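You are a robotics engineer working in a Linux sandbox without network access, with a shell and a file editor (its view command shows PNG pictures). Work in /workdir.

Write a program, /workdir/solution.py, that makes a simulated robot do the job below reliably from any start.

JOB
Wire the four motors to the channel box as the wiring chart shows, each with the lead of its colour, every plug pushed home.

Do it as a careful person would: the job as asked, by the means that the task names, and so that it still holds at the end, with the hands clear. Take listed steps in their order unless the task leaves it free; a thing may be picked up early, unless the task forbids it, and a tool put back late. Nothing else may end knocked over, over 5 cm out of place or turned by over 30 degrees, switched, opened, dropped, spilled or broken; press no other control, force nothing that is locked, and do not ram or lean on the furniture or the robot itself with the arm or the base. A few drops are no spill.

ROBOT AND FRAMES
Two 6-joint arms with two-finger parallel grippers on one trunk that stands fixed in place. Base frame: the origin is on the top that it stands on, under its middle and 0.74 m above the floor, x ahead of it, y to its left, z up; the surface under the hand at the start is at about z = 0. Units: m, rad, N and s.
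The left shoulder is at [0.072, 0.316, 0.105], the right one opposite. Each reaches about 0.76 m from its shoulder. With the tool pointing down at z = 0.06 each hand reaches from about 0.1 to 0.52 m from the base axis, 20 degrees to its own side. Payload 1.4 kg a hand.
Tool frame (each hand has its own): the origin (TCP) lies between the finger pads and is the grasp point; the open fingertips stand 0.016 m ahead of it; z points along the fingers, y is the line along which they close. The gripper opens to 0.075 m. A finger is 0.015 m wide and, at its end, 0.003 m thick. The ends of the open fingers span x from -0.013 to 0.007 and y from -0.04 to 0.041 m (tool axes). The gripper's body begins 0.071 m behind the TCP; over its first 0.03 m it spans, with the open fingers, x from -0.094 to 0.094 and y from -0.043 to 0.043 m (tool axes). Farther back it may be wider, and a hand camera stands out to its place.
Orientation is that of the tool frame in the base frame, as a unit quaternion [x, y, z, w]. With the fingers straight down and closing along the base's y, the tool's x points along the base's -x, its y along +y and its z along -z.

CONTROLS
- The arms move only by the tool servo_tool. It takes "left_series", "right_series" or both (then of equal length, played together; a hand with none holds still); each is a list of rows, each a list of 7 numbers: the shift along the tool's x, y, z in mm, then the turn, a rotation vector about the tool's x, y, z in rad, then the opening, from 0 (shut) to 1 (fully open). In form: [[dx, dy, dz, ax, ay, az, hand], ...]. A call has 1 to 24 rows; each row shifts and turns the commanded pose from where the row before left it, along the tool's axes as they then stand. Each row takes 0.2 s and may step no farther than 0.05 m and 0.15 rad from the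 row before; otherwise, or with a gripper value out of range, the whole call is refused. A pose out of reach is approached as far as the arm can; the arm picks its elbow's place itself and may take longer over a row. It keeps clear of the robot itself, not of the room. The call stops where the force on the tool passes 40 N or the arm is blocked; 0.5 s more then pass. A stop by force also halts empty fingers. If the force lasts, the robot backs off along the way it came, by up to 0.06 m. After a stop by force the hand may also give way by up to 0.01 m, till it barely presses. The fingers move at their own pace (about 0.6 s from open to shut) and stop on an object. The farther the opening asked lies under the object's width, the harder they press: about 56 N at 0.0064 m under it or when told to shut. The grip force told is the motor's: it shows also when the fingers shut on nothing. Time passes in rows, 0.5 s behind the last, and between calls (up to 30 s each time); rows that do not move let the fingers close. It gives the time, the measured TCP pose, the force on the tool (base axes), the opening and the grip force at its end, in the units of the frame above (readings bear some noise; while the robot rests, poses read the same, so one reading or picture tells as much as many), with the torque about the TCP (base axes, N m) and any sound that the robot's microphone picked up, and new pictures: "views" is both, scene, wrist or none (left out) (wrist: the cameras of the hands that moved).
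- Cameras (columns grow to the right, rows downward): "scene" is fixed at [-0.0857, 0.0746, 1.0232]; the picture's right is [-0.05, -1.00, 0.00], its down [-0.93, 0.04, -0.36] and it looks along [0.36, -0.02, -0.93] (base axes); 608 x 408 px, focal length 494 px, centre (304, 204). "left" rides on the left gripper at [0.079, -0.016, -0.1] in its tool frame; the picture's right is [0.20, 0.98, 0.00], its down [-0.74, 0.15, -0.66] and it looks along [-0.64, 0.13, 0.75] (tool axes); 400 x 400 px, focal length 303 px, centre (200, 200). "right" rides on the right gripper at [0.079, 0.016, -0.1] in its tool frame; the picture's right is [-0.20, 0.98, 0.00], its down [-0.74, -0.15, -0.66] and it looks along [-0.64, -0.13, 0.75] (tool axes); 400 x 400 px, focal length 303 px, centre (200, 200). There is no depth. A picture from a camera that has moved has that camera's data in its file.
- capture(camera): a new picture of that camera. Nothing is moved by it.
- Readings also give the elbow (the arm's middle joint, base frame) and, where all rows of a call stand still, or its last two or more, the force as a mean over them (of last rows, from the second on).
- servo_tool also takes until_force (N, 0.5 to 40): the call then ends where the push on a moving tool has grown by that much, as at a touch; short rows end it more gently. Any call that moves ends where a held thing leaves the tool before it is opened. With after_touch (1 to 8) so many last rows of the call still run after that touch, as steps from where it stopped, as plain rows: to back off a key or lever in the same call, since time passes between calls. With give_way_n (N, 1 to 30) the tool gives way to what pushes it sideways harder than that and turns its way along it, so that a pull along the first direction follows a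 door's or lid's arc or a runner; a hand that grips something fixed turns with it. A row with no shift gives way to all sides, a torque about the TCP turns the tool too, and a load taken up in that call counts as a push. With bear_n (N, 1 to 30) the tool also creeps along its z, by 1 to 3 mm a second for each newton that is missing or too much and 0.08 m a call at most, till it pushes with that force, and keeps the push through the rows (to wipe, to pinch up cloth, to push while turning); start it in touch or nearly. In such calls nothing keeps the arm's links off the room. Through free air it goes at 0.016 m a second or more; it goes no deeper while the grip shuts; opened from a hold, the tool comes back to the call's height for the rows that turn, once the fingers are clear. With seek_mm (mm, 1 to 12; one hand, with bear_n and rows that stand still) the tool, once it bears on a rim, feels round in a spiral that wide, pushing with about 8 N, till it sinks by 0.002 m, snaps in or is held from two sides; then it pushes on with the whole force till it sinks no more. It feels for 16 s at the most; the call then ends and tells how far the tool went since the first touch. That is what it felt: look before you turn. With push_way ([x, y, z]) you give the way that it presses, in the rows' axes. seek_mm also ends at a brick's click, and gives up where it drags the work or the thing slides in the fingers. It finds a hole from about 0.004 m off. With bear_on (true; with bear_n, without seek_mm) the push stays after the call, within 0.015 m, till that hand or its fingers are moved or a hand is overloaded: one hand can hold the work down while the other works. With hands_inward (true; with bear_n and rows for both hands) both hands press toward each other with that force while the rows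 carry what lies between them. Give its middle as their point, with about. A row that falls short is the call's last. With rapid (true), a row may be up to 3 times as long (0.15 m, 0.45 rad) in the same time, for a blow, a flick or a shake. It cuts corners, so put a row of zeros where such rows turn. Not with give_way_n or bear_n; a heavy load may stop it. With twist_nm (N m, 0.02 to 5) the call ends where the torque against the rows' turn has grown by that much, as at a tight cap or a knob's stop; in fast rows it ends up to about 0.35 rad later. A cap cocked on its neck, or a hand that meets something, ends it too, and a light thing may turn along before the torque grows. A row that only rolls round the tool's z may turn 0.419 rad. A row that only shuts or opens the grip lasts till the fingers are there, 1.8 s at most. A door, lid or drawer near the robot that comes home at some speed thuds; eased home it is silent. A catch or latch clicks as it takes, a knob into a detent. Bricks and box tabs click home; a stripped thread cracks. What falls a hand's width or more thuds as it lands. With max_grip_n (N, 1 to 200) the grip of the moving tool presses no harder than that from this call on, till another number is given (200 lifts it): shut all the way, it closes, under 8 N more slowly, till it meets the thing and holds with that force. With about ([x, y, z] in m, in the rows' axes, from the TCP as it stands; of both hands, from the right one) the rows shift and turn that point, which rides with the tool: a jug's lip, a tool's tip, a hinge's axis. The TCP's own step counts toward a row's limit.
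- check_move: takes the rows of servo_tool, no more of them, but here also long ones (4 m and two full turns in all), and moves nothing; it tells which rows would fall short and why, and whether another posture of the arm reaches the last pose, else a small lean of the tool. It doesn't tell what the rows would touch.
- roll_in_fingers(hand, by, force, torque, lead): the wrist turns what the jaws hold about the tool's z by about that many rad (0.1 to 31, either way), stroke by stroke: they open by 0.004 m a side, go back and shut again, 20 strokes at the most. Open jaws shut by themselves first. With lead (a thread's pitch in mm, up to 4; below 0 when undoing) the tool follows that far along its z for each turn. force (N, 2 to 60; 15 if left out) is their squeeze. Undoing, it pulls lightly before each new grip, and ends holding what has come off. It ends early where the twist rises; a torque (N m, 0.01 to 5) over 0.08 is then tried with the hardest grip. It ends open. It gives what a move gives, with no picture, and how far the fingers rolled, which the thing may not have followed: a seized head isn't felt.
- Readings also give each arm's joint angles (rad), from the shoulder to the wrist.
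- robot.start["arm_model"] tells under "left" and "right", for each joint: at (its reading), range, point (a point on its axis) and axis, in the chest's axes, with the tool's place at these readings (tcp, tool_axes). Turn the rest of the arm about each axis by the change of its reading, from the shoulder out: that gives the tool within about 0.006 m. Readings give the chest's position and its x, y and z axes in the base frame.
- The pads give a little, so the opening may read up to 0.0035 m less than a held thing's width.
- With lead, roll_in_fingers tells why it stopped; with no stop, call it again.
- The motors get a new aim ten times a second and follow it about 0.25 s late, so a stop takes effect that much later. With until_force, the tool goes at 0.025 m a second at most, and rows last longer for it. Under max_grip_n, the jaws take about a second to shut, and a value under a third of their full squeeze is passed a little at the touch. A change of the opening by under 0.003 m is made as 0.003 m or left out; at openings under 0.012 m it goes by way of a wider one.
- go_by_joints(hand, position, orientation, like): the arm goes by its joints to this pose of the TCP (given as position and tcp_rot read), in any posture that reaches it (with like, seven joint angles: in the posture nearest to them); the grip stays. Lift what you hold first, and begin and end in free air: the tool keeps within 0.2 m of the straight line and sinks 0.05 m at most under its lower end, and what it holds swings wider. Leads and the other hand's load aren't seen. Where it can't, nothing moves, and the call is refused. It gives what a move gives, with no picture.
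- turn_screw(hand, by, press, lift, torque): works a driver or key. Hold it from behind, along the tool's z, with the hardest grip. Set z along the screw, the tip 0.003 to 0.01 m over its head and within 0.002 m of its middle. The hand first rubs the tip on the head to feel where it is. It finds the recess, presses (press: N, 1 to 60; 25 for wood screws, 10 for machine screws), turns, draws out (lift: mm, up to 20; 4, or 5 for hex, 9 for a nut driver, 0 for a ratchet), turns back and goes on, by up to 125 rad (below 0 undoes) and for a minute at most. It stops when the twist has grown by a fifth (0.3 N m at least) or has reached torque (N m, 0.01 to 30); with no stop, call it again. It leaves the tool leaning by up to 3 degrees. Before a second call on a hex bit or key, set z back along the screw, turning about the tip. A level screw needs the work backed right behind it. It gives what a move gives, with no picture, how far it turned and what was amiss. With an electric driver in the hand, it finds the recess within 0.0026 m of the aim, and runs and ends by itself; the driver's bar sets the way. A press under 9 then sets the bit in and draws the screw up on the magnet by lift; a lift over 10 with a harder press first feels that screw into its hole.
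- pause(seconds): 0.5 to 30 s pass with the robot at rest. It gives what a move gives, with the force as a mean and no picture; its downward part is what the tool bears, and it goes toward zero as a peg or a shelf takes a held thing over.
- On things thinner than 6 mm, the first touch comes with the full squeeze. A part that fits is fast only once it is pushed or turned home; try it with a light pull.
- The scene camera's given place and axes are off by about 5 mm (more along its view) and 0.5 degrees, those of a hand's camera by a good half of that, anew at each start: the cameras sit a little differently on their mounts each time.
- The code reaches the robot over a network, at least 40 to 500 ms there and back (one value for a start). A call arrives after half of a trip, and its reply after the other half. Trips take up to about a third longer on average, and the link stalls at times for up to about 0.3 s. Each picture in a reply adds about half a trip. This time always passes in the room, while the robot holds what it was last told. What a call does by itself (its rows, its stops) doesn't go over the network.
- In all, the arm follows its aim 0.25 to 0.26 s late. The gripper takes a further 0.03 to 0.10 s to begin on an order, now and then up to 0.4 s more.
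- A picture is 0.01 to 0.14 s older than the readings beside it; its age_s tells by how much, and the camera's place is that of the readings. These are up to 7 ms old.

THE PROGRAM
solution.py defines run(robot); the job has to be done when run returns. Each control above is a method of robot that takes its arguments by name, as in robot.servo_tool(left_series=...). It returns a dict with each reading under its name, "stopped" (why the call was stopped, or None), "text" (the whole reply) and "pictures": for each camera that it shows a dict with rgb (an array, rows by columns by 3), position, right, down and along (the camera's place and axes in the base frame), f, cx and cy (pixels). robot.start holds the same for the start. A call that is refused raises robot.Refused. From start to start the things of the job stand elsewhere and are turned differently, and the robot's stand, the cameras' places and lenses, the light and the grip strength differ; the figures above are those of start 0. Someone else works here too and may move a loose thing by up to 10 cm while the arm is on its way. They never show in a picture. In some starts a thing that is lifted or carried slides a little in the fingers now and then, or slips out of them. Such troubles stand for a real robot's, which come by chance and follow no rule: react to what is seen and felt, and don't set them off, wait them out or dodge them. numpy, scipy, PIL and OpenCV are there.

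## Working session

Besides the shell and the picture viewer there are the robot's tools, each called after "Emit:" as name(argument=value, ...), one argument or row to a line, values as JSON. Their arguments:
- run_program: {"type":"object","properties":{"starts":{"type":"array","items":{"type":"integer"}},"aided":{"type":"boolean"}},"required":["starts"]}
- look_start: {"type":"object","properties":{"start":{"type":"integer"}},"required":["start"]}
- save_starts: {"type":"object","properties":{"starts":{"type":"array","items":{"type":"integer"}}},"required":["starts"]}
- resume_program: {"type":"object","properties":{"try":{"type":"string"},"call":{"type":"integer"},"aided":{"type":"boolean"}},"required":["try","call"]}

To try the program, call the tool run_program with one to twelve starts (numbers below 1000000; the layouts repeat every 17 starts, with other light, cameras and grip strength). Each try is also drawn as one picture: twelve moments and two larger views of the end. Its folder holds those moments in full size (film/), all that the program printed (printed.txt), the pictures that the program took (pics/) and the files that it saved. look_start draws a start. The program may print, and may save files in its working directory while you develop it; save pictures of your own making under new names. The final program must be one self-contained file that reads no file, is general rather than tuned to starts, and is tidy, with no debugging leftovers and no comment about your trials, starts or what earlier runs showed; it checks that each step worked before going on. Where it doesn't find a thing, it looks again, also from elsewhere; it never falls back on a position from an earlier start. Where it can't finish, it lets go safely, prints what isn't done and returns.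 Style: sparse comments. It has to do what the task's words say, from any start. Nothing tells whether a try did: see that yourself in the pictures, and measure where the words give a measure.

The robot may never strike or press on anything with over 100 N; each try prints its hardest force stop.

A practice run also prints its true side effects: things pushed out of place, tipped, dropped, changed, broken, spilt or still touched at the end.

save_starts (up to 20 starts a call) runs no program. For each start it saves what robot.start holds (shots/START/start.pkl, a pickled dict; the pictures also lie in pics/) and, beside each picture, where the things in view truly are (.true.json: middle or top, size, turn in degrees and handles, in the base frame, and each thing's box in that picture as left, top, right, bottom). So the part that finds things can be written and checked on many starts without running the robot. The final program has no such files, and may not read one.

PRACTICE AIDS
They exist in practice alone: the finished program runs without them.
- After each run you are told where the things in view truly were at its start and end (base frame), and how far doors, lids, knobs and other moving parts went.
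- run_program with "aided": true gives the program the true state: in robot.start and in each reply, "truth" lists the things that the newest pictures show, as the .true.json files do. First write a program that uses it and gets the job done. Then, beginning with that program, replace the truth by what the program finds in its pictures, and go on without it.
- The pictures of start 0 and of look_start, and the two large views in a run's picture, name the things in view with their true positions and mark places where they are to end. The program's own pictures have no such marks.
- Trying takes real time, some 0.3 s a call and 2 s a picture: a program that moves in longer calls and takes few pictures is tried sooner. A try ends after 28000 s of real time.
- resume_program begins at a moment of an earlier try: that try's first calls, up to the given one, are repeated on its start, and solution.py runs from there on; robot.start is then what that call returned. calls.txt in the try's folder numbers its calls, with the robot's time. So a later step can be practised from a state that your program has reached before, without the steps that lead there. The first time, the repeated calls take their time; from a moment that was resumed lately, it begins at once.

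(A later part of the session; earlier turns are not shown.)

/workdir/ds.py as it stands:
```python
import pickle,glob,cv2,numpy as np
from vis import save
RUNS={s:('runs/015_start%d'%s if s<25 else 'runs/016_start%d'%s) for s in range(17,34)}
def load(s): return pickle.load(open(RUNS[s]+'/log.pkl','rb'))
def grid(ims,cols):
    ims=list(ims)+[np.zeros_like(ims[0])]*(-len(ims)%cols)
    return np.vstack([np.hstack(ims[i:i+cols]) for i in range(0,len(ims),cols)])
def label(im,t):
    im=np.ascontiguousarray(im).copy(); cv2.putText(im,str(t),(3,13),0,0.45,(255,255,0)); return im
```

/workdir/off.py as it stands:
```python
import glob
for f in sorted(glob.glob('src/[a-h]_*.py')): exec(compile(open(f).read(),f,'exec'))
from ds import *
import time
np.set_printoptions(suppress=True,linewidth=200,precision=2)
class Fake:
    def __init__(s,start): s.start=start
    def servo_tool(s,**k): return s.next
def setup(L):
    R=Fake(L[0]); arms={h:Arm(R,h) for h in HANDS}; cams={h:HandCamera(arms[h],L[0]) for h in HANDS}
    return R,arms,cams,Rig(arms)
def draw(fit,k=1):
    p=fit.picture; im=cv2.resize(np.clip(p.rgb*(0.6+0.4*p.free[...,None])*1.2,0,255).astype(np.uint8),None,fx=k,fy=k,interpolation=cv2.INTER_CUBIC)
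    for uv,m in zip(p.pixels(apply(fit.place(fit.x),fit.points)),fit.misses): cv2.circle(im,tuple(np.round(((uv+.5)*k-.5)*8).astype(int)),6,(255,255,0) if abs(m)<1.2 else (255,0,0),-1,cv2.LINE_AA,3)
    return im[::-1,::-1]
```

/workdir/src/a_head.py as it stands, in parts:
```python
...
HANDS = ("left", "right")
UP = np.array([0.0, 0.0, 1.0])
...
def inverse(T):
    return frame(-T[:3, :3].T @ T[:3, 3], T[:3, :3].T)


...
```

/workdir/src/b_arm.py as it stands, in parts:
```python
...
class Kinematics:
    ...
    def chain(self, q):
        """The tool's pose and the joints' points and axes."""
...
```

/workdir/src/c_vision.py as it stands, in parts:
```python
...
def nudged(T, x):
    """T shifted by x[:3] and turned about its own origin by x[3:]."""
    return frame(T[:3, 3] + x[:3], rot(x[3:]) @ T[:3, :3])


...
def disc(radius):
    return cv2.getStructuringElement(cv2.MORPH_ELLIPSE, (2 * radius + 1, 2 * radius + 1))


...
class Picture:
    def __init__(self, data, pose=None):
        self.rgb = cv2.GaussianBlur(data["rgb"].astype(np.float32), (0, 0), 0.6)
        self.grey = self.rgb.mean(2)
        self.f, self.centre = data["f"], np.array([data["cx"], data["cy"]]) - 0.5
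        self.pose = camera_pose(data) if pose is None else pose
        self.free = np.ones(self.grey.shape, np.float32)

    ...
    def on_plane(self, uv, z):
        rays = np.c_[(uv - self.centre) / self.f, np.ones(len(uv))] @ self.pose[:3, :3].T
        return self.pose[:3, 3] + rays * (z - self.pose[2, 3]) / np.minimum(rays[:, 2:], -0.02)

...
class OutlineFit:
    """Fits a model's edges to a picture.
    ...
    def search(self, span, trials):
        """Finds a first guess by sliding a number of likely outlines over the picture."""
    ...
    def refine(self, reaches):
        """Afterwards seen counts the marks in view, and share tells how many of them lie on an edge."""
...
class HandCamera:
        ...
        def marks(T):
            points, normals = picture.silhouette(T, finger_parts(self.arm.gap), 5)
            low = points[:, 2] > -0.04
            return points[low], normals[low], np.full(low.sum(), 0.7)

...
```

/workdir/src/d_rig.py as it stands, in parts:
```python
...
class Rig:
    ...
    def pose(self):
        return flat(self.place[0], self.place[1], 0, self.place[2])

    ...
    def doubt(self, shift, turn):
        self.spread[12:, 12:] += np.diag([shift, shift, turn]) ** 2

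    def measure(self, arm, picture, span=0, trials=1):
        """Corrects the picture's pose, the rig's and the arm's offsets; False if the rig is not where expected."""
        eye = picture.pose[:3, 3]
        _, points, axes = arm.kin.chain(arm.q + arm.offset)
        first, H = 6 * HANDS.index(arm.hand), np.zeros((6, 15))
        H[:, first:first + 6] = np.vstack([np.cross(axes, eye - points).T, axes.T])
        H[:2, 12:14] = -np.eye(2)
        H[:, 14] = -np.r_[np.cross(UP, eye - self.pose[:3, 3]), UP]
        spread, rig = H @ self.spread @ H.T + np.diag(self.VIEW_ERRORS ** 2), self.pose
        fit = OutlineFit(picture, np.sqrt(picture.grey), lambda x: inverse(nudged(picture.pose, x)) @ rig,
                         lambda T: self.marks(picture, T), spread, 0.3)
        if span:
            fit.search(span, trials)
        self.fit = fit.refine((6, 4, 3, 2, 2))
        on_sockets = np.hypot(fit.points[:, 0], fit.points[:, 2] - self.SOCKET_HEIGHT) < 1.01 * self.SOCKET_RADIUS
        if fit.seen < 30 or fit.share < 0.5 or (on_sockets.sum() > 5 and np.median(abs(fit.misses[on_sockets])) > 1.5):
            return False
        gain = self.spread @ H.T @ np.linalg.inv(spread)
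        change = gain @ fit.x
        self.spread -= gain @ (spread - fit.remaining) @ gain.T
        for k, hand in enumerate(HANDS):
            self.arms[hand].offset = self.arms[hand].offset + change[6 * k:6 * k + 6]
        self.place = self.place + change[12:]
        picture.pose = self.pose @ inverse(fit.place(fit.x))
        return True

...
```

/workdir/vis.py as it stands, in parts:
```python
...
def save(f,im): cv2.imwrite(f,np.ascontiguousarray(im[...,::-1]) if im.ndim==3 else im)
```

```bash
cd /workdir && cat vis.py; python t2.py 2>&1 | tail -40; ls shots | head -30; python -c "
import pickle
L=pickle.load(open('runs/015_start21/log.pkl','rb'))
for o in L: print(o.get('tag'),o.get('hand'),list(o['pictures']),[t['name'] for t in o['truth']])
for t in L[1]['truth']: print(t)
"
```

```text
import numpy as np, cv2, pickle, json
def project(c,P):
    d=np.asarray(P)-c['position']; z=d@c['along']
    return np.stack([c['cx']+c['f']*(d@c['right'])/z,c['cy']+c['f']*(d@c['down'])/z],-1)
def rectify(c,o,u,v,nu,nv,off=-0.5):
    P=np.array(o)+np.arange(nu)[None,:,None]*np.array(u)+np.arange(nv)[:,None,None]*np.array(v)
    m=(project(c,P)+off).astype(np.float32)
    return cv2.remap(c['rgb'],m[...,0],m[...,1],cv2.INTER_CUBIC)
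def start(s): return pickle.load(open(f'shots/{s}/start.pkl','rb'))
def true(s,cam='scene'): return json.load(open(f'shots/{s}/pics/000_{cam}.true.json'))['things']
def save(f,im): cv2.imwrite(f,np.ascontiguousarray(im[...,::-1]) if im.ndim==3 else im)
17  l m3 [ 0.  -1.1  0.1] 53 57 !64 57 !47 r m3 [-0.2  1.4  0.1] 85 91 73 75 78 rig err [  2.36 -17.48] 0.6 2.0
       [ -4.74  -0.49   1.03   1.09  -0.36 -10.2 ] [-1.99 -1.53  1.53  0.3   0.8  -4.1 ]
18  l m3 [-0.2 -0.6  0.4] !48 !54 !22 54 88 r m3 [-0.3  1.3  0.5] 91 93 86 73 79 rig err [ 3.91 -0.71] -0.9 2.8
       [ 2.15  0.13 -0.92 -1.44  1.06  1.32] [-0.07  0.61 -0.67  0.87  1.09  0.72]
19  l m3 [-0.2 -1.7  0.5] 90 84 79 77 84 r m3 [-0.1  1.5  0.4] 92 92 73 65 74 rig err [ 0.58 -5.49] -1.6 1.6
       [ 2.64 -0.12 -0.34 -0.72  3.09 -2.24] [-2.12  1.1  -0.31  3.36 -0.66 -1.05]
20  l m3 [-0.1 -1.3  0.1] 88 81 79 75 88 r m3 [0.2 0.6 0.2] 94 93 86 78 83 rig err [-1.71  2.1 ] 0.6 1.5
       [-0.16  0.22 -0.27  1.41 -0.16 -1.39] [ 1.13  0.09 -0.09 -0.3   2.12  0.59]
21  l m3 [ 0.1 -0.6  0.1] 90 84 80 74 89 r m3 [-0.1  0.8  0. ] 92 86 74 73 87 rig err [4.51 9.41] 1.9 2.1
       [-1.45  0.27 -0.36  0.59 -0.66 -2.04] [ 1.46  0.15 -0.03 -3.86  0.16  1.58]
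22  l m3 [-0.1 -1.1  0.2] 87 82 75 68 78 r m3 [-0.1  0.8  0.4] 91 89 81 64 79 rig err [-0.27  6.98] 1.3 1.6
       [-1.13  0.24 -0.02  1.16  0.15 -2.47] [ 0.97  0.41 -0.52 -1.38 -0.33 -0.76]
23  l m3 [-0.  -1.6  0.3] !50 82 77 73 82 r m3 [0.1 0.5 0.1] 88 91 85 68 81 rig err [12.3  -3.56] -1.1 2.2
       [ 1.37 -0.27 -0.48 -2.65  0.93 -2.74] [-0.28  0.4  -0.64 -0.86  2.51  1.12]
24  l m3 [-0.  -0.8  0.1] 55 !44 !19 !51 58 r m3 [-0.   1.3  0.1] 70 57 81 56 64 rig err [-10.84  71.83] 2.9 1.4
       [-0.16 -0.59  1.17  0.3   1.26  0.75] [-1.11 -0.16  0.19  0.34  0.   -1.48]
25  l m3 [-0.2 -1.6  0.2] !40 58 !26 !43 55 r m3 [-0.1  1.2  0.1] 94 91 92 74 81 rig err [-4.21 14.54] -0.5 2.4
       [ 5.47 -0.67  0.56  0.1   0.47  4.96] [ 1.1   2.2  -1.8   1.4   0.28  0.77]
26  l m3 [-0.1 -0.9  0.2] !52 85 78 74 87 r m3 [-0.2  1.6  0.6] 90 92 79 69 80 rig err [ 5.88 -4.17] -0.1 2.4
       [-0.34  0.07 -0.42 -1.26 -3.2  -5.18] [-0.3  -0.06 -0.32 -0.08  1.13 -0.09]
27  l m3 [ 0.1 -1.   0.2] 89 83 76 77 83 r m3 [-0.4  1.5  0.2] 94 92 83 73 75 rig err [-16.36  -0.07] 0.2 1.7
       [-0.97  0.32  0.26  3.87 -2.49  1.11] [-0.5   0.06  0.68  3.4  -1.03 -1.56]
28  l m3 [-0.  -1.4  0.3] !-1 !-1 !-1 !-1 !-1 r m3 [-0.1  1.3  0. ] 60 !50 !27 51 !37 rig err [ 12.44 -66.89] 5.9 1.3
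       [0. 0. 0. 0. 0. 0.] [ 0.34  0.75 -0.32 -3.7  -0.45 -3.85]
29  l m3 [-0.4 -1.2  0.2] !46 !52 !26 !46 !58 r m3 [0.  0.8 0.2] 88 92 75 71 78 rig err [ 3.38 -5.65] -0.1 3.2
       [0. 0. 0. 0. 0. 0.] [ 0.27  0.27 -0.24  0.64  2.54 -3.17]
30  l m3 [ 0.  -0.7  0.1] 89 83 78 68 81 r m3 [-0.1  1.2  0.1] 94 94 87 76 80 rig err [-1.15 -5.28] -0.9 1.7
       [ 0.39  0.05 -0.35  0.51 -0.64  0.5 ] [-0.93  0.39 -0.04  2.2   0.75  0.28]
31  l m3 [ 0.  -1.5  0.1] !49 56 !34 !38 !45 r m3 [-0.2  1.2  0.4] 63 59 68 64 !53 rig err [27.28 64.63] -0.8 2.0
       [ 0.07 -0.34  0.54 -4.35 -1.64  5.17] [-1.02 -0.34 -0.32 -4.86  0.02 -2.89]
32  l m3 [-0.1 -1.6  0.4] 88 81 75 72 76 r m3 [-0.2  1.2  0.2] 90 95 80 74 82 rig err [-11.82   6.87] 1.8 1.9
       [-2.68  0.22  0.56  4.73 -0.89  0.01] [ 0.7  -0.41  0.4   0.47 -1.48  0.53]
33  l m3 [-0.1 -1.1  0.2] 90 83 76 64 78 r m3 [-0.3  1.5  0.3] 85 88 79 69 72 rig err [-2.8   4.39] 0.5 1.7
       [-1.29  0.23 -0.16  1.88 -1.03  0.17] [ 0.41  0.19  0.   -0.08 -0.1  -1.11]
0
1
10
11
12
13
14
15
16
2
3
4
5
6
7
8
9
start None ['scene', 'right', 'left'] ['blue lead', 'blue plug', 'blue plug', 'red lead', 'red plug', 'red plug', 'green lead', 'green plug', 'green plug', 'black lead', 'black plug', 'black plug', 'teal club t-shirt', 'motor test rig', 'wiring chart']
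scene None ['scene'] ['blue plug', 'blue plug', 'red lead', 'red plug', 'red plug', 'green lead', 'black lead', 'black plug', 'black plug', 'teal club t-shirt', 'motor test rig']
survey left ['left'] ['blue lead', 'blue plug', 'blue plug', 'red lead', 'red plug', 'red plug', 'green lead', 'green plug', 'green plug', 'black lead', 'black plug', 'black plug', 'teal club t-shirt', 'motor test rig', 'wiring chart']
survey left ['left'] ['blue lead', 'blue plug', 'blue plug', 'red lead', 'red plug', 'red plug', 'green lead', 'green plug', 'green plug', 'black lead', 'black plug', 'black plug', 'teal club t-shirt', 'motor test rig', 'wiring chart']
hover left ['left'] ['blue lead', 'blue plug', 'blue plug', 'red lead', 'red plug', 'red plug', 'green lead', 'green plug', 'green plug', 'black lead', 'black plug', 'black plug', 'teal club t-shirt', 'motor test rig', 'wiring chart']
hover left ['left'] ['blue lead', 'blue plug', 'blue plug', 'red lead', 'red plug', 'red plug', 'green lead', 'green plug', 'black lead', 'black plug', 'black plug', 'teal club t-shirt', 'motor test rig']
survey left ['left'] ['blue plug', 'blue plug', 'red lead', 'red plug', 'red plug', 'green lead', 'black lead', 'black plug', 'black plug', 'teal club t-shirt', 'motor test rig', 'wiring chart']
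rig left ['left'] ['blue plug', 'blue plug', 'red lead', 'red plug', 'red plug', 'green lead', 'black lead', 'black plug', 'black plug', 'teal club t-shirt', 'motor test rig', 'wiring chart']
rig left ['left'] ['blue plug', 'blue plug', 'red lead', 'red plug', 'red plug', 'green lead', 'black lead', 'black plug', 'black plug', 'teal club t-shirt', 'motor test rig', 'wiring chart']
rig left ['left'] ['blue plug', 'blue plug', 'red lead', 'red plug', 'red plug', 'green lead', 'green plug', 'black lead', 'black plug', 'black plug', 'teal club t-shirt', 'motor test rig', 'wiring chart']
rig left ['left'] ['blue plug', 'blue plug', 'red lead', 'red plug', 'red plug', 'green lead', 'black lead', 'black plug', 'black plug', 'motor test rig', 'teal club t-shirt', 'wiring chart']
rig left ['left'] ['blue plug', 'blue plug', 'red lead', 'red plug', 'red plug', 'green lead', 'green plug', 'black lead', 'black plug', 'black plug', 'motor test rig', 'teal club t-shirt', 'wiring chart']
chart left ['left'] ['blue plug', 'blue plug', 'red lead', 'red plug', 'red plug', 'green lead', 'black lead', 'black plug', 'black plug', 'teal club t-shirt', 'motor test rig', 'wiring chart']
survey right ['right'] ['blue plug', 'blue plug', 'red lead', 'red plug', 'red plug', 'green lead', 'green plug', 'green plug', 'black lead', 'black plug', 'black plug', 'teal club t-shirt', 'motor test rig']
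survey right ['right'] ['blue lead', 'blue plug', 'blue plug', 'red lead', 'red plug', 'red plug', 'green lead', 'green plug', 'green plug', 'black lead', 'black plug', 'black plug', 'motor test rig', 'teal club t-shirt', 'wiring chart']
hover right ['right'] ['blue lead', 'blue plug', 'blue plug', 'red lead', 'red plug', 'red plug', 'green lead', 'green plug', 'green plug', 'black lead', 'black plug', 'black plug', 'motor test rig', 'wiring chart', 'teal club t-shirt']
hover right ['right'] ['blue lead', 'blue plug', 'blue plug', 'red lead', 'red plug', 'red plug', 'green lead', 'green plug', 'black lead', 'black plug', 'black plug', 'motor test rig', 'wiring chart']
survey right ['right'] ['blue plug', 'blue plug', 'red lead', 'red plug', 'red plug', 'green lead', 'black lead', 'black plug', 'black plug', 'teal club t-shirt', 'motor test rig', 'wiring chart']
rig right ['right'] ['blue plug', 'blue plug', 'red lead', 'red plug', 'red plug', 'green lead', 'black lead', 'black plug', 'black plug', 'motor test rig', 'wiring chart', 'teal club t-shirt']
rig right ['right'] ['blue plug', 'blue plug', 'red lead', 'red plug', 'red plug', 'green lead', 'black lead', 'black plug', 'black plug', 'motor test rig', 'wiring chart', 'teal club t-shirt']
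rig right ['right'] ['blue plug', 'blue plug', 'red lead', 'red plug', 'red plug', 'green lead', 'black lead', 'black plug', 'black plug', 'motor test rig', 'wiring chart', 'teal club t-shirt']
rig right ['right'] ['blue plug', 'blue plug', 'red lead', 'red plug', 'red plug', 'green lead', 'black lead', 'black plug', 'black plug', 'motor test rig', 'wiring chart', 'teal club t-shirt']
rig right ['right'] ['blue plug', 'blue plug', 'red lead', 'red plug', 'red plug', 'green lead', 'black lead', 'black plug', 'black plug', 'motor test rig', 'wiring chart', 'teal club t-shirt']
chart right ['right'] ['blue plug', 'blue plug', 'red lead', 'red plug', 'red plug', 'green lead', 'black lead', 'black plug', 'black plug', 'motor test rig', 'wiring chart', 'teal club t-shirt']
{'name': 'blue plug', 'centre': [0.202, 0.51, 0.006], 'size': [0.012, 0.012, 0.046], 'yaw': 20.0, 'tilt': 90, 'foot_top_z': [0.0, 0.012]}
{'name': 'blue plug', 'centre': [0.241, 0.51, 0.006], 'size': [0.012, 0.012, 0.046], 'yaw': 8.0, 'tilt': 90, 'foot_top_z': [0.0, 0.012]}
{'name': 'red lead', 'centre': [0.32, 0.003, 0.006], 'corners': [[0.26, 0.069, 0.008], [0.339, -0.066, 0.01], [0.369, -0.051, 0.003], [0.29, 0.087, 0.006]], 'top_z': 0.01}
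{'name': 'red plug', 'centre': [0.248, 0.086, 0.008], 'size': [0.012, 0.012, 0.046], 'yaw': 34.0, 'tilt': 90, 'foot_top_z': [0.0, 0.015]}
{'name': 'red plug', 'centre': [0.279, 0.105, 0.006], 'size': [0.012, 0.012, 0.046], 'yaw': -21.0, 'tilt': 90, 'foot_top_z': [0.0, 0.012]}
{'name': 'green lead', 'centre': [0.294, 0.376, 0.01], 'corners': [[0.272, 0.306, 0.021], [0.299, 0.304, 0.006], [0.322, 0.462, 0.006], [0.282, 0.464, 0.006]], 'top_z': 0.026}
{'name': 'black lead', 'centre': [0.285, 0.076, 0.005], 'corners': [[0.248, 0.158, 0.006], [0.285, 0.003, 0.016], [0.313, 0.008, 0.006], [0.288, 0.167, 0.006]], 'top_z': 0.016}
{'name': 'black plug', 'centre': [0.245, 0.179, 0.006], 'size': [0.012, 0.012, 0.046], 'yaw': -76.0, 'tilt': 90, 'foot_top_z': [0.0, 0.012]}
{'name': 'black plug', 'centre': [0.284, 0.187, 0.006], 'size': [0.012, 0.012, 0.046], 'yaw': -9.0, 'tilt': 90, 'foot_top_z': [0.0, 0.012]}
{'name': 'teal club t-shirt', 'centre': [0.319, -0.331, 0.032], 'corners': [[0.202, -0.378, 0.008], [0.275, -0.43, 0.002], [0.419, -0.26, 0.004], [0.37, -0.23, 0.004]], 'top_z': 0.111, 'own_corners': [[0.315, -0.252, 0.001], [0.323, -0.324, 0.001], [0.221, -0.38, 0.001], [0.396, -0.276, 0.001]], 'lies_open': 0.2, 'neck': [0.297, -0.415, 0.005]}
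{'name': 'motor test rig', 'centre': [0.445, 0.2, 0.045], 'size': [0.49, 0.085, 0.09], 'yaw': -90.0, 'tilt': 0, 'foot_top_z': [0.0, 0.09]}
```

View /workdir/start0/pics/000_scene.png

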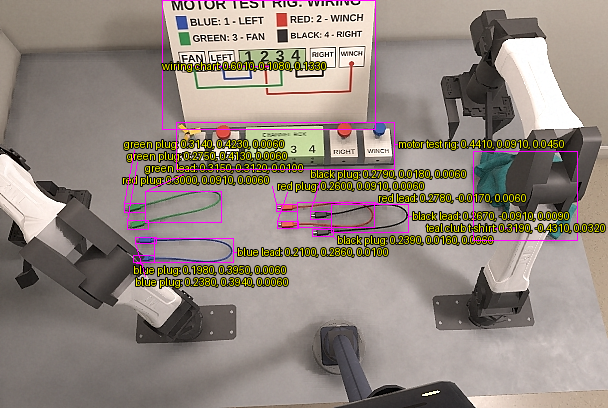

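```bash
cd /workdir && python -c "
from ds import *
L=load(24)
ims=[label(o['pictures'][o['hand']]['rgb'][::-1,::-1],(o['tag'],o['hand'])) for o in L if o.get('hand')]
save('v/a.png',grid(ims[:11],4)); save('v/b.png',grid(ims[11:],4))
"
```

```text
(no output)
```

View /workdir/v/a.png

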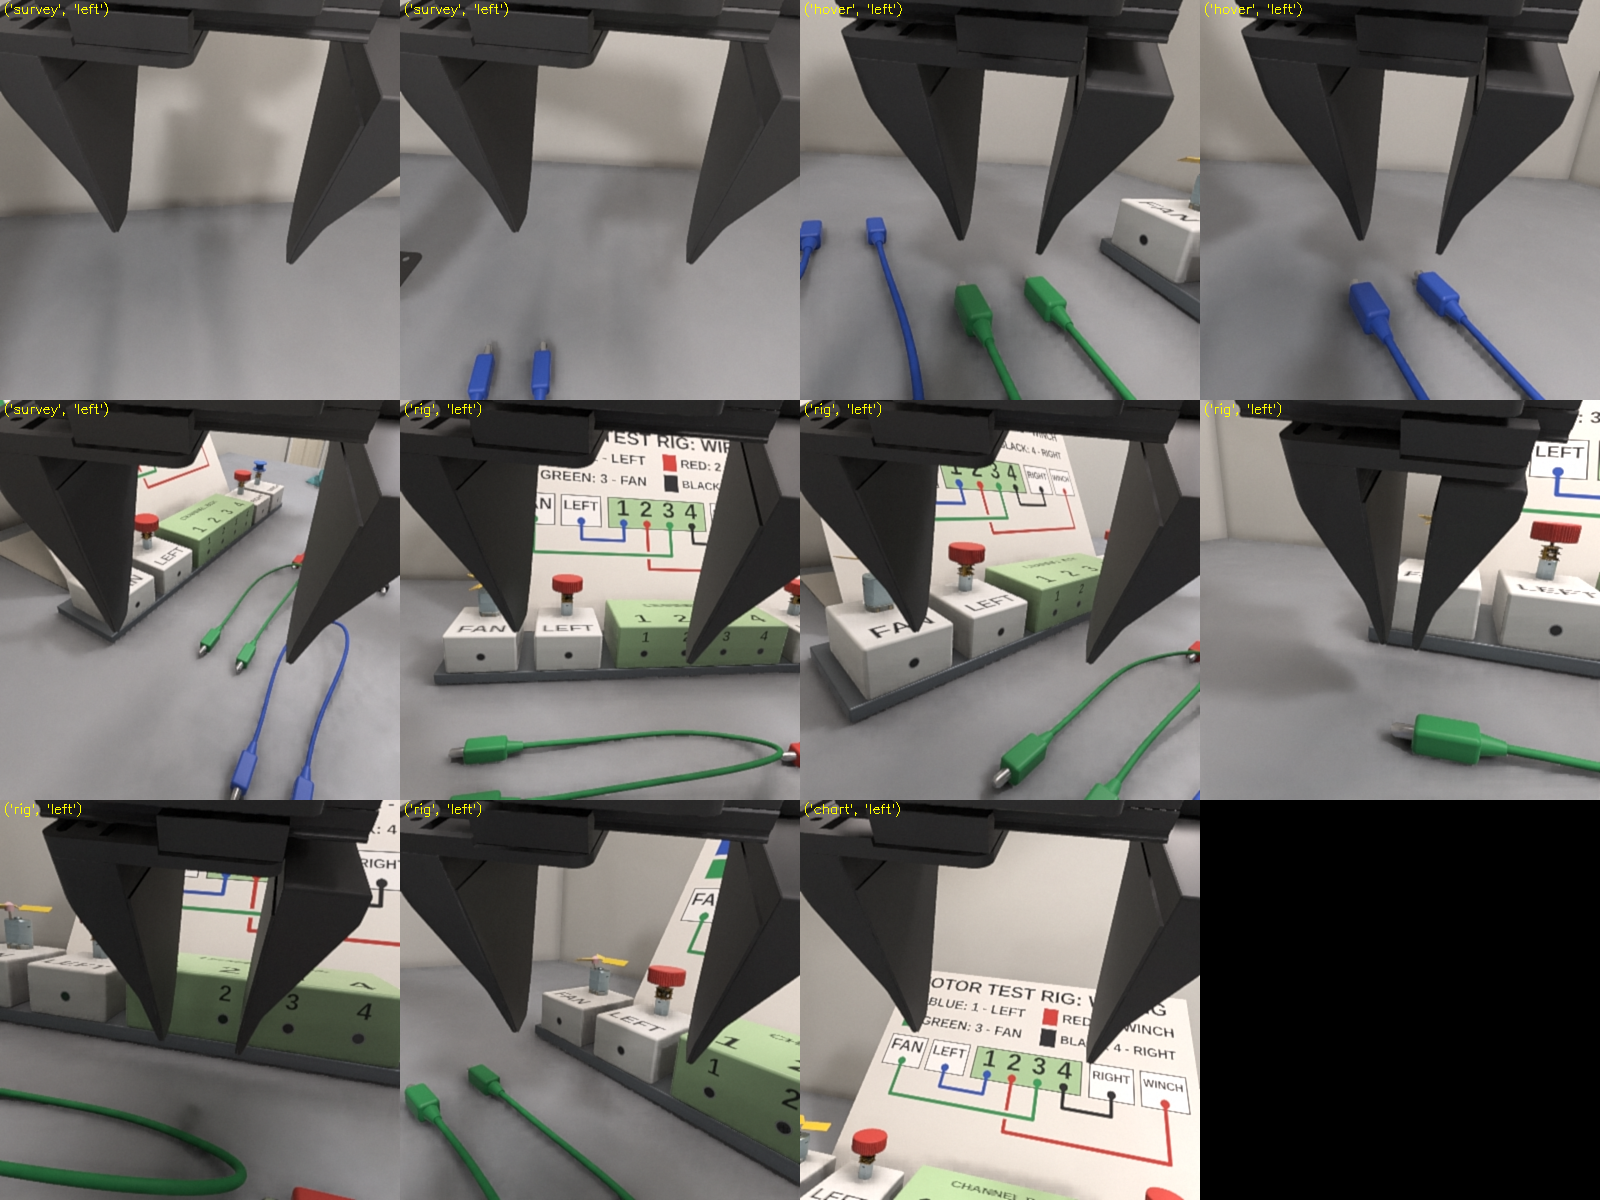

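View /workdir/v/b.png

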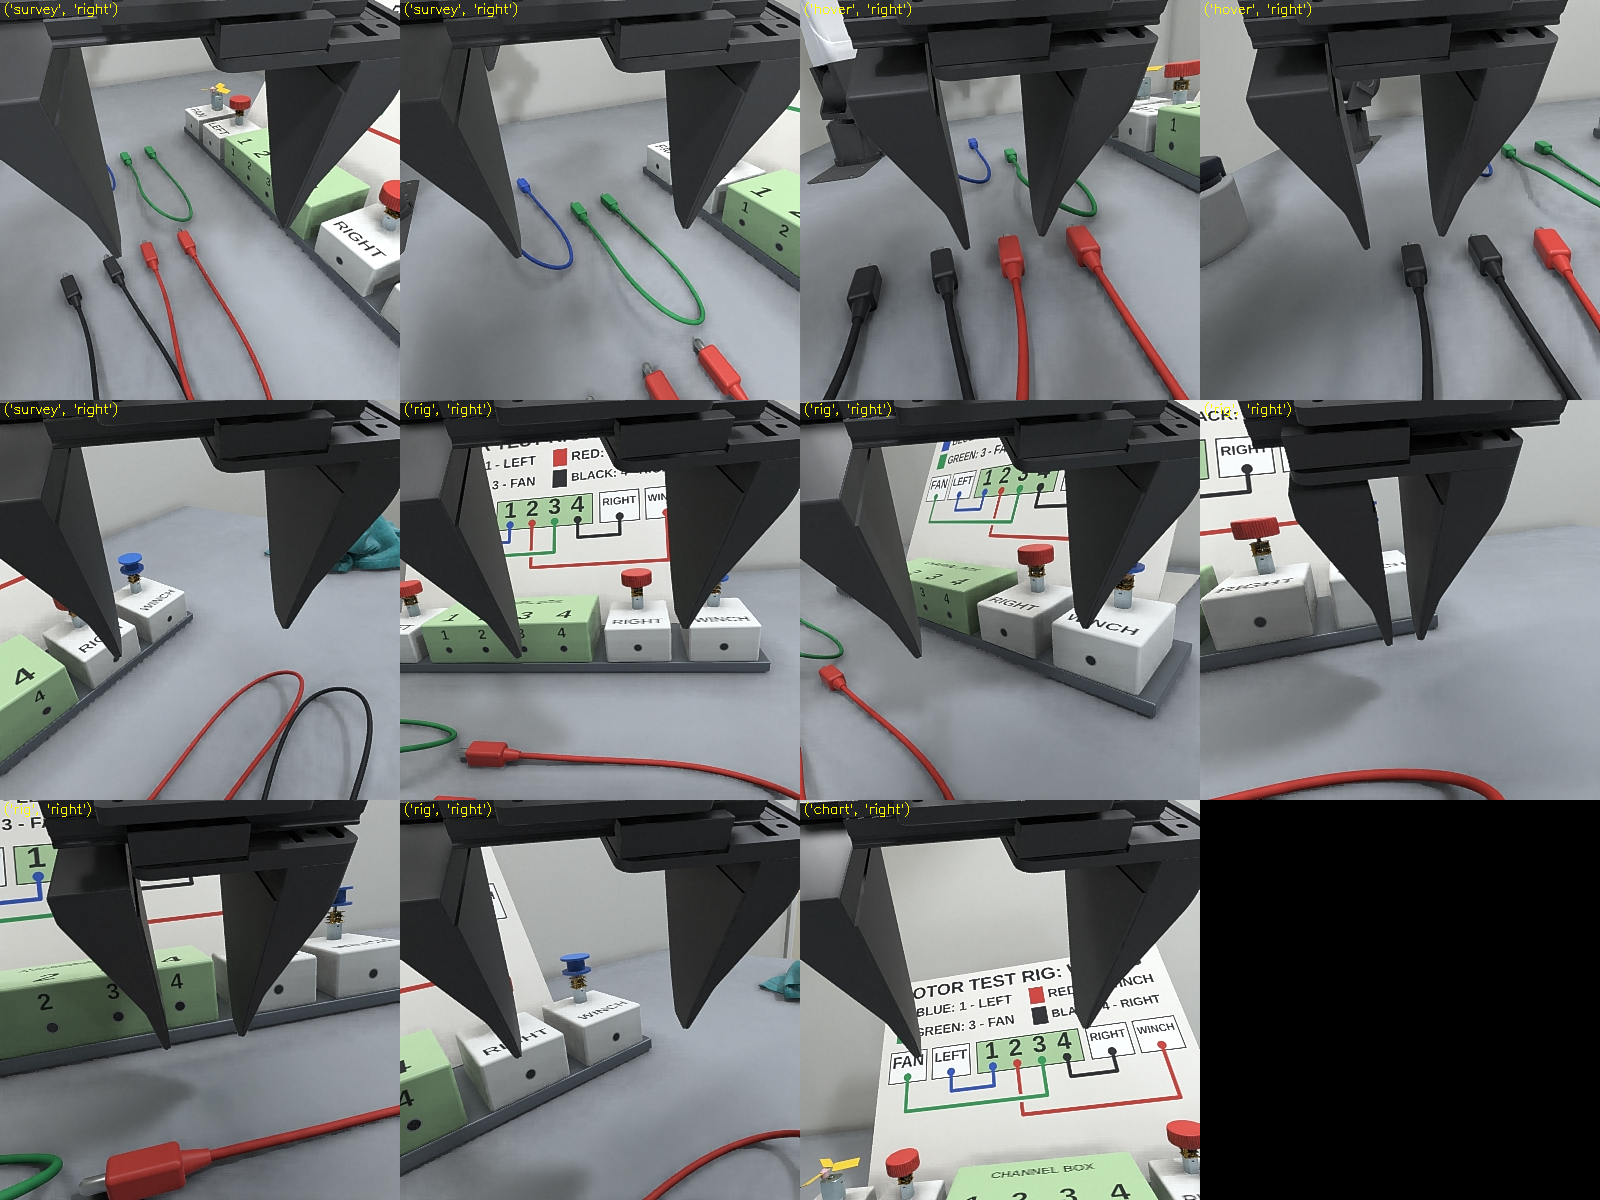

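```bash
cd /workdir && cat > t3.py <<'E'
from off import *
ims=[];sc=[]
for st in RUNS:
    L=load(st)
    for h in HANDS:
        o=[o for o in L if o.get('hand')==h and o['tag']=='rig'][0]
        ims.append(label(cv2.resize(o['pictures'][h]['rgb'][::-1,::-1],(200,200),interpolation=cv2.INTER_AREA),(st,h[0])))
    sc.append(label(cv2.resize(L[1]['pictures']['scene']['rgb'],(400,268),interpolation=cv2.INTER_AREA),st))
save('v/a.png',grid(ims,8)); save('v/b.png',grid(sc,4))
E
python t3.py
```

```text
(no output)
```

View /workdir/v/a.png

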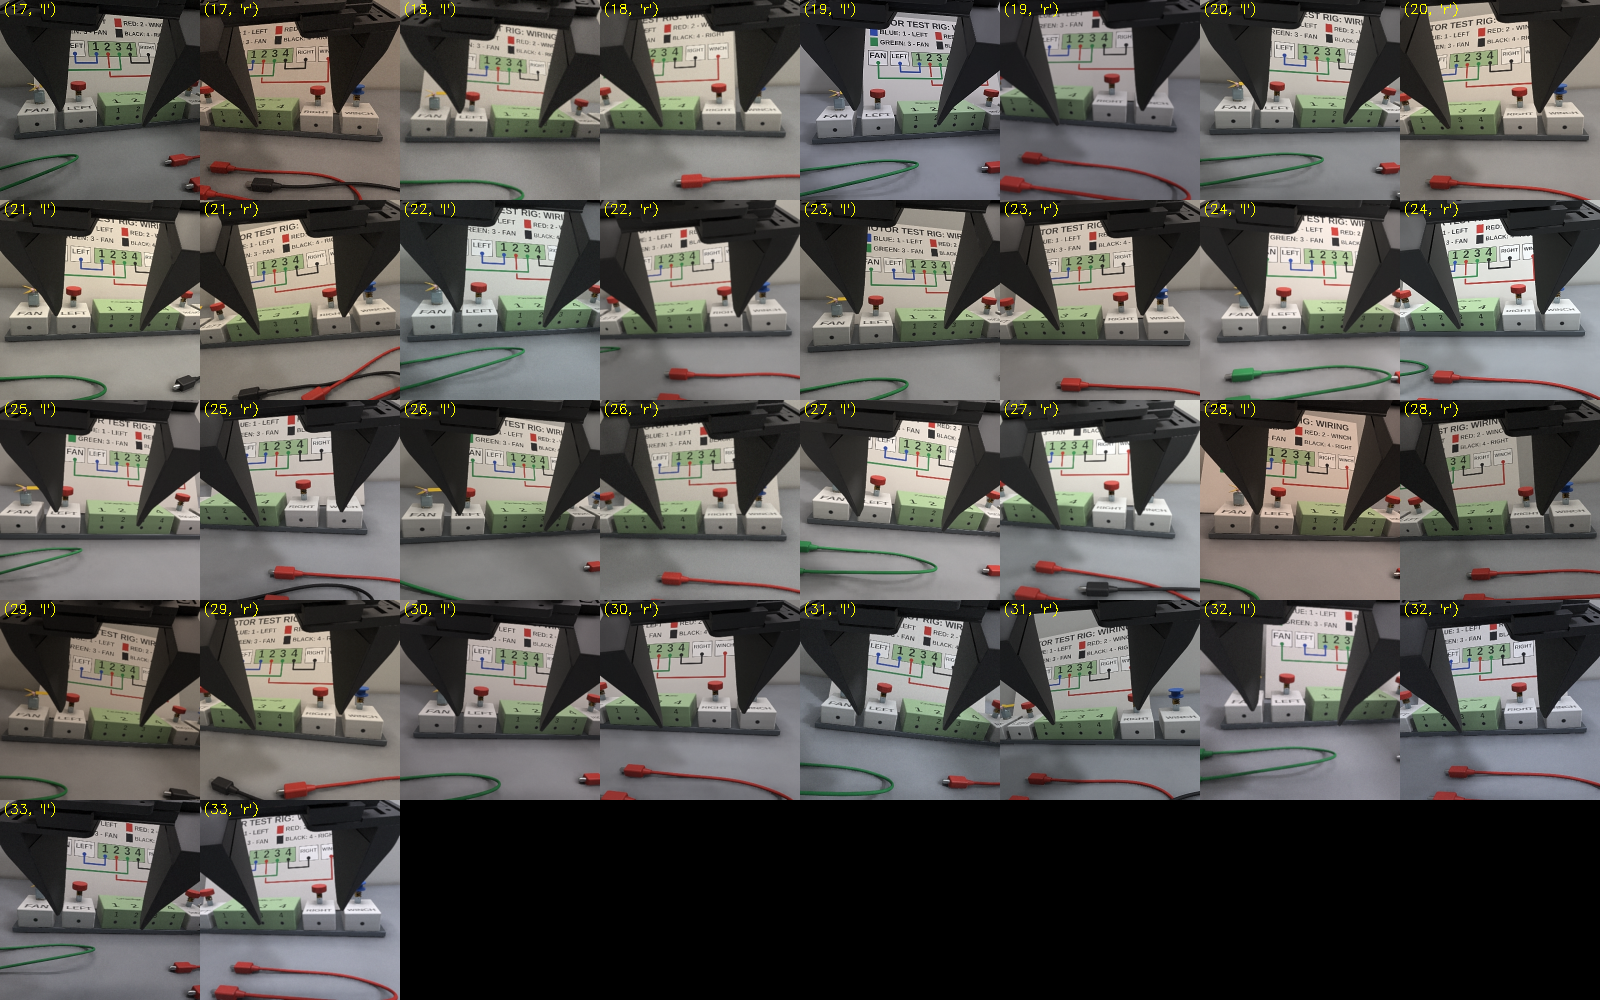

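View /workdir/v/b.png

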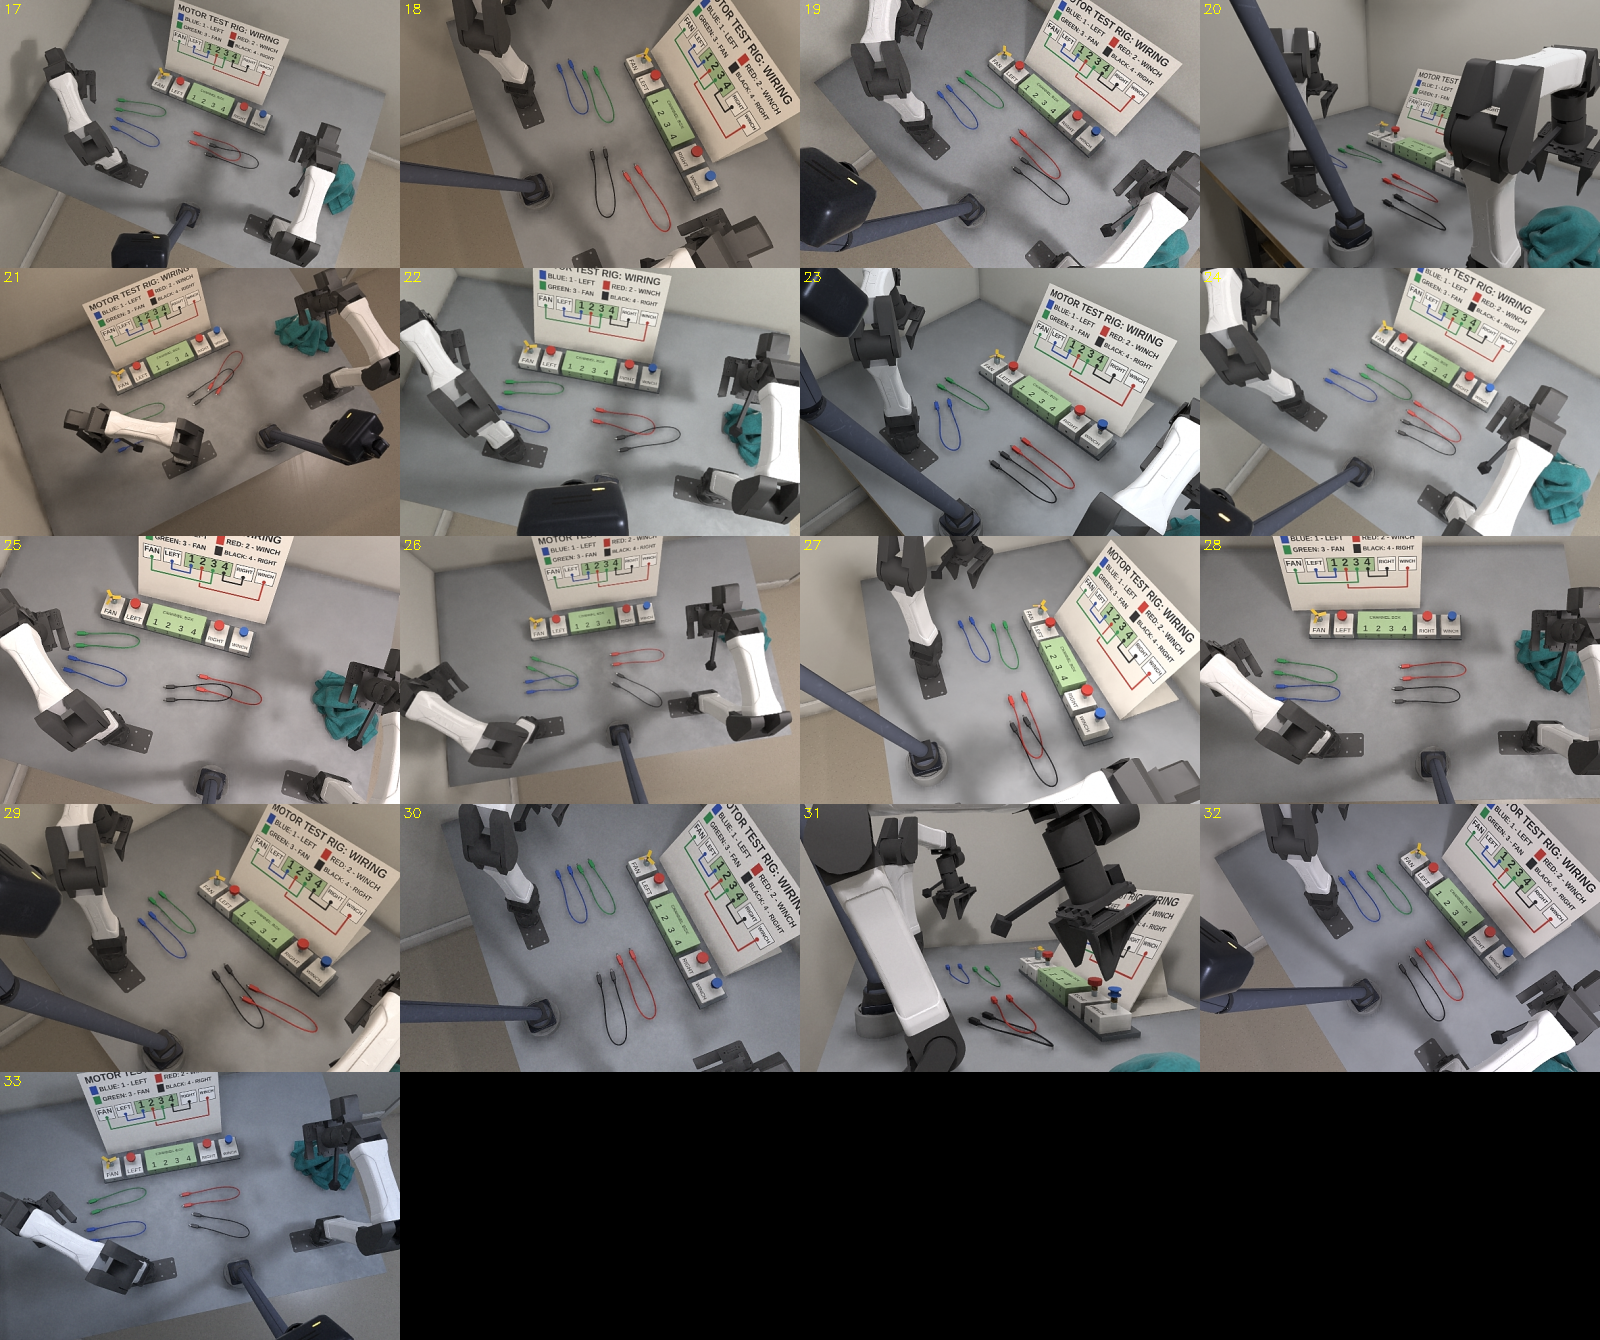

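```bash
cd /workdir && python - <<'E'
import re
s=open('src/c_vision.py').read()
s=s.replace('''        self.rgb = cv2.GaussianBlur(data["rgb"].astype(np.float32), (0, 0), 0.6)
        self.grey = self.rgb.mean(2)
''','''        rgb = cv2.GaussianBlur(data["rgb"].astype(np.float32), (0, 0), 0.6)
        self.grey = rgb.mean(2)
        lit = (self.grey > np.percentile(self.grey, 45)) & (rgb.max(2) < 250)
        self.rgb = rgb / np.median(rgb[lit] / self.grey[lit, None], 0)
''')
open('src/c_vision.py','w').write(s)
s=open('src/d_rig.py').read()
i=s.index('    def measure(self'); 
s=s[:i]+'''    def match(self, arm, picture, span, trials):
        """Fits the rig's edges; also tells how the view depends on the joint offsets and on the rig's place."""
        eye, expected, rig = picture.pose[:3, 3], picture.pose, self.pose
        _, points, axes = arm.kin.chain(arm.q + arm.offset)
        first, H = 6 * HANDS.index(arm.hand), np.zeros((6, 15))
        H[:, first:first + 6] = np.vstack([np.cross(axes, eye - points).T, axes.T])
        H[:2, 12:14] = -np.eye(2)
        H[:, 14] = -np.r_[np.cross(UP, eye - rig[:3, 3]), UP]
        fit = OutlineFit(picture, np.sqrt(picture.grey), lambda x: inverse(nudged(expected, x)) @ rig,
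                         lambda T: self.marks(picture, T), H @ self.spread @ H.T + np.diag(self.VIEW_ERRORS ** 2), 0.3)
        if span:
            fit.search(span, trials)
        fit.refine((6, 4, 3, 2, 2))
        on_sockets = np.hypot(fit.points[:, 0], fit.points[:, 2] - self.SOCKET_HEIGHT) < 1.01 * self.SOCKET_RADIUS
        if fit.seen < 30 or (on_sockets.sum() > 5 and np.median(abs(fit.misses[on_sockets])) > 1.5):
            fit.share = 0
        return fit, H

    def accept(self, picture, fit, H):
        gain = self.spread @ H.T @ np.linalg.inv(fit.spread)
        change = gain @ fit.x
        self.spread = self.spread - gain @ (fit.spread - fit.remaining) @ gain.T
        for k, hand in enumerate(HANDS):
            self.arms[hand].offset = self.arms[hand].offset + change[6 * k:6 * k + 6]
        self.place = self.place + change[12:]
        picture.pose = self.pose @ inverse(fit.place(fit.x))
        self.fit = fit

    def measure(self, arm, picture, span=0, trials=1, least=0.55):
        """Corrects the picture's pose, the rig's and the arm's offsets; False if the rig is not where expected."""
        fit, H = self.match(arm, picture, span, trials)
        self.fit = fit
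        if fit.share >= least:
            self.accept(picture, fit, H)
        return fit.share >= least

    def guesses(self, picture):
        """Where the rig may stand, judged by patches with the pale green of the channel box."""
        tint = picture.tint("green")
        pale = (tint > 0.08) & (tint < 0.33) & (picture.grey > 0.5 * np.median(picture.grey)) & (picture.free > 0)
        pale = cv2.morphologyEx(pale.astype(np.uint8), cv2.MORPH_OPEN, disc(2))
        count, labels = cv2.connectedComponents(cv2.morphologyEx(pale, cv2.MORPH_CLOSE, disc(2)))
        found = []
        for k in range(1, count):
            points = picture.on_plane(np.argwhere(labels == k)[:, ::-1], 0.045)
            middle = np.median(points, 0)
            if len(points) > 100 and 0.2 < middle[0] < 0.62 and abs(middle[1]) < 0.5:
                found.append((len(points), np.percentile(points[:, 0], 15), middle[1]))
        return [np.array([x, y, 0.0]) for _, x, y in sorted(found, reverse=True)]

    def find(self, arm, picture):
        """Looks for the rig anywhere in the picture."""
        before, matches = (self.place, self.spread.copy()), []
        self.spread[12:], self.spread[:, 12:] = 0, 0
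        self.doubt(0.02, 0.05)
        for guess in self.guesses(picture)[:1]:
            for aside in (0, 0.03, -0.03, 0.06, -0.06):
                self.place = guess + [0, aside, 0]
                matches.append((self.place, *self.match(arm, picture, 30, 30)))
        if not any(fit.share > 0.72 and fit.seen > 100 for _, fit, _ in matches):
            self.place, self.spread = before
            return False
        self.place, fit, H = max(matches, key=lambda match: match[1].share * match[1].seen ** 0.5)
        self.accept(picture, fit, H)
        return True
'''
open('src/d_rig.py','w').write(s)
E
python t2.py
```

```text
17  l m3 [ 0.  -1.1  0.1] 93 80 77 77 85 r m3 [-0.2  1.4  0.1] 93 95 86 80 83 rig err [-6.6   7.53] 1.0 2.3
       [ 0.15  0.36  0.1   2.34  1.91 -4.33] [ 1.64  0.78 -0.69  0.42  1.78 -1.09]
18  l m3 [-0.2 -0.6  0.4] !-1 84 75 73 86 r m3 [-0.3  1.3  0.5] 91 93 83 72 80 rig err [10.51 -8.45] -2.0 3.2
       [ 1.91 -0.08 -0.94 -2.98  0.11 -1.14] [-1.26  0.48 -0.56  0.89  1.1   0.61]
19  l m3 [-0.2 -1.7  0.5] 90 84 79 77 84 r m3 [-0.1  1.5  0.4] 92 92 73 64 74 rig err [ 0.05 -5.2 ] -1.6 2.0
       [ 2.64 -0.18 -0.2  -0.88  3.13 -2.21] [-2.06  1.07 -0.29  3.37 -0.67 -1.05]
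20  l m3 [-0.1 -1.3  0.1] 88 81 79 75 87 r m3 [0.2 0.6 0.2] 94 93 84 78 84 rig err [-1.69  1.45] 0.5 2.3
       [-0.05  0.24 -0.3   1.43 -0.15 -1.37] [ 1.11  0.03 -0.02 -0.24  2.12  0.68]
21  l m3 [ 0.1 -0.6  0.1] 91 84 80 74 89 r m3 [-0.1  0.8  0. ] 92 86 74 73 87 rig err [ 4.11 10.15] 2.0 2.4
       [-1.57  0.22 -0.26  0.5  -0.69 -2.09] [ 1.53  0.21 -0.09 -3.88  0.16  1.56]
22  l m3 [-0.1 -1.1  0.2] 87 82 75 68 78 r m3 [-0.1  0.8  0.4] 91 89 81 64 79 rig err [-0.28  7.03] 1.3 2.4
       [-1.14  0.24 -0.03  1.17  0.15 -2.47] [ 0.97  0.41 -0.52 -1.39 -0.33 -0.76]
23  l m3 [-0.  -1.6  0.3] 87 81 77 74 82 r m3 [0.1 0.5 0.1] 88 91 86 68 81 rig err [13.08 -3.02] -1.0 2.4
       [ 1.24 -0.1  -0.7  -2.55  0.93 -2.74] [-0.31  0.55 -0.79 -0.91  2.52  1.05]
24  l m3 [-0.  -0.8  0.1] 89 85 77 74 79 r m3 [-0.   1.3  0.1] 95 95 87 77 85 rig err [-0.28  1.33] -0.0 2.4
       [ 0.49  0.47 -0.53  1.13  2.71  0.61] [ 0.31  0.1  -0.05  0.55  0.99  1.63]
25  l m3 [-0.2 -1.6  0.2] 89 84 66 70 87 r m3 [-0.1  1.2  0.1] 94 90 85 77 79 rig err [ 3.1  -4.64] -0.8 2.3
       [ 0.73  0.11 -0.49 -0.17  0.18  0.95] [-1.29  0.25  0.53  1.29 -0.77 -0.96]
26  l m3 [-0.1 -0.9  0.2] !-1 !-1 !-1 74 86 r m3 [-0.2  1.6  0.6] 89 92 79 71 81 rig err [ 4.34 -3.52] 0.1 4.7
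       [-0.17 -0.11 -0.05 -1.28 -3.02 -4.84] [-0.13 -0.16 -0.25 -0.01  1.11 -0.07]
27  l m3 [ 0.1 -1.   0.2] 89 83 76 79 82 r m3 [-0.4  1.5  0.2] 94 92 83 73 75 rig err [-16.18   0.22] 0.3 2.2
       [-1.02  0.32  0.21  3.97 -2.46  1.15] [-0.52  0.11  0.62  3.36 -1.03 -1.67]
28  l m3 [-0.  -1.4  0.3] !-1 82 75 73 81 r m3 [-0.1  1.3  0. ] 93 89 81 72 78 rig err [7.78 4.16] 0.4 3.1
       [-0.89 -0.11 -0.13 -0.85 -0.83 -0.47] [-0.31 -0.04 -0.05 -2.24 -1.63 -0.75]
29  l m3 [-0.4 -1.2  0.2] !-1 80 77 70 83 r m3 [0.  0.8 0.2] 93 92 77 71 78 rig err [ 12.91 -12.63] -1.5 3.1
       [ 0.85 -0.56 -0.37 -3.46 -2.99  0.41] [-0.89  0.43 -0.36  0.56  2.69 -2.95]
30  l m3 [ 0.  -0.7  0.1] 89 83 78 68 81 r m3 [-0.1  1.2  0.1] 94 94 86 76 80 rig err [-1.29 -5.39] -0.9 2.4
       [ 0.42  0.05 -0.34  0.48 -0.64  0.5 ] [-0.92  0.37 -0.01  2.22  0.76  0.31]
31  l m3 [ 0.  -1.5  0.1] !-1 !-1 !-1 !-1 85 r m3 [-0.2  1.2  0.4] 91 90 83 80 83 rig err [16.19  6.4 ] 2.0 4.8
       [-2.96  0.07 -0.21 -1.26 -1.85  3.9 ] [ 1.   -0.7  -0.14 -5.4  -0.83 -4.16]
32  l m3 [-0.1 -1.6  0.4] 88 81 75 72 76 r m3 [-0.2  1.2  0.2] 90 95 80 74 82 rig err [-11.82   6.9 ] 1.8 2.5
       [-2.68  0.22  0.56  4.72 -0.89  0.01] [ 0.7  -0.41  0.4   0.47 -1.48  0.53]
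33  l m3 [-0.1 -1.1  0.2] 90 83 76 65 78 r m3 [-0.3  1.5  0.3] 85 88 79 69 72 rig err [-2.71  4.03] 0.5 2.0
       [-1.24  0.25 -0.19  1.9  -1.03  0.19] [ 0.39  0.15  0.04 -0.07 -0.1  -1.1 ]
```

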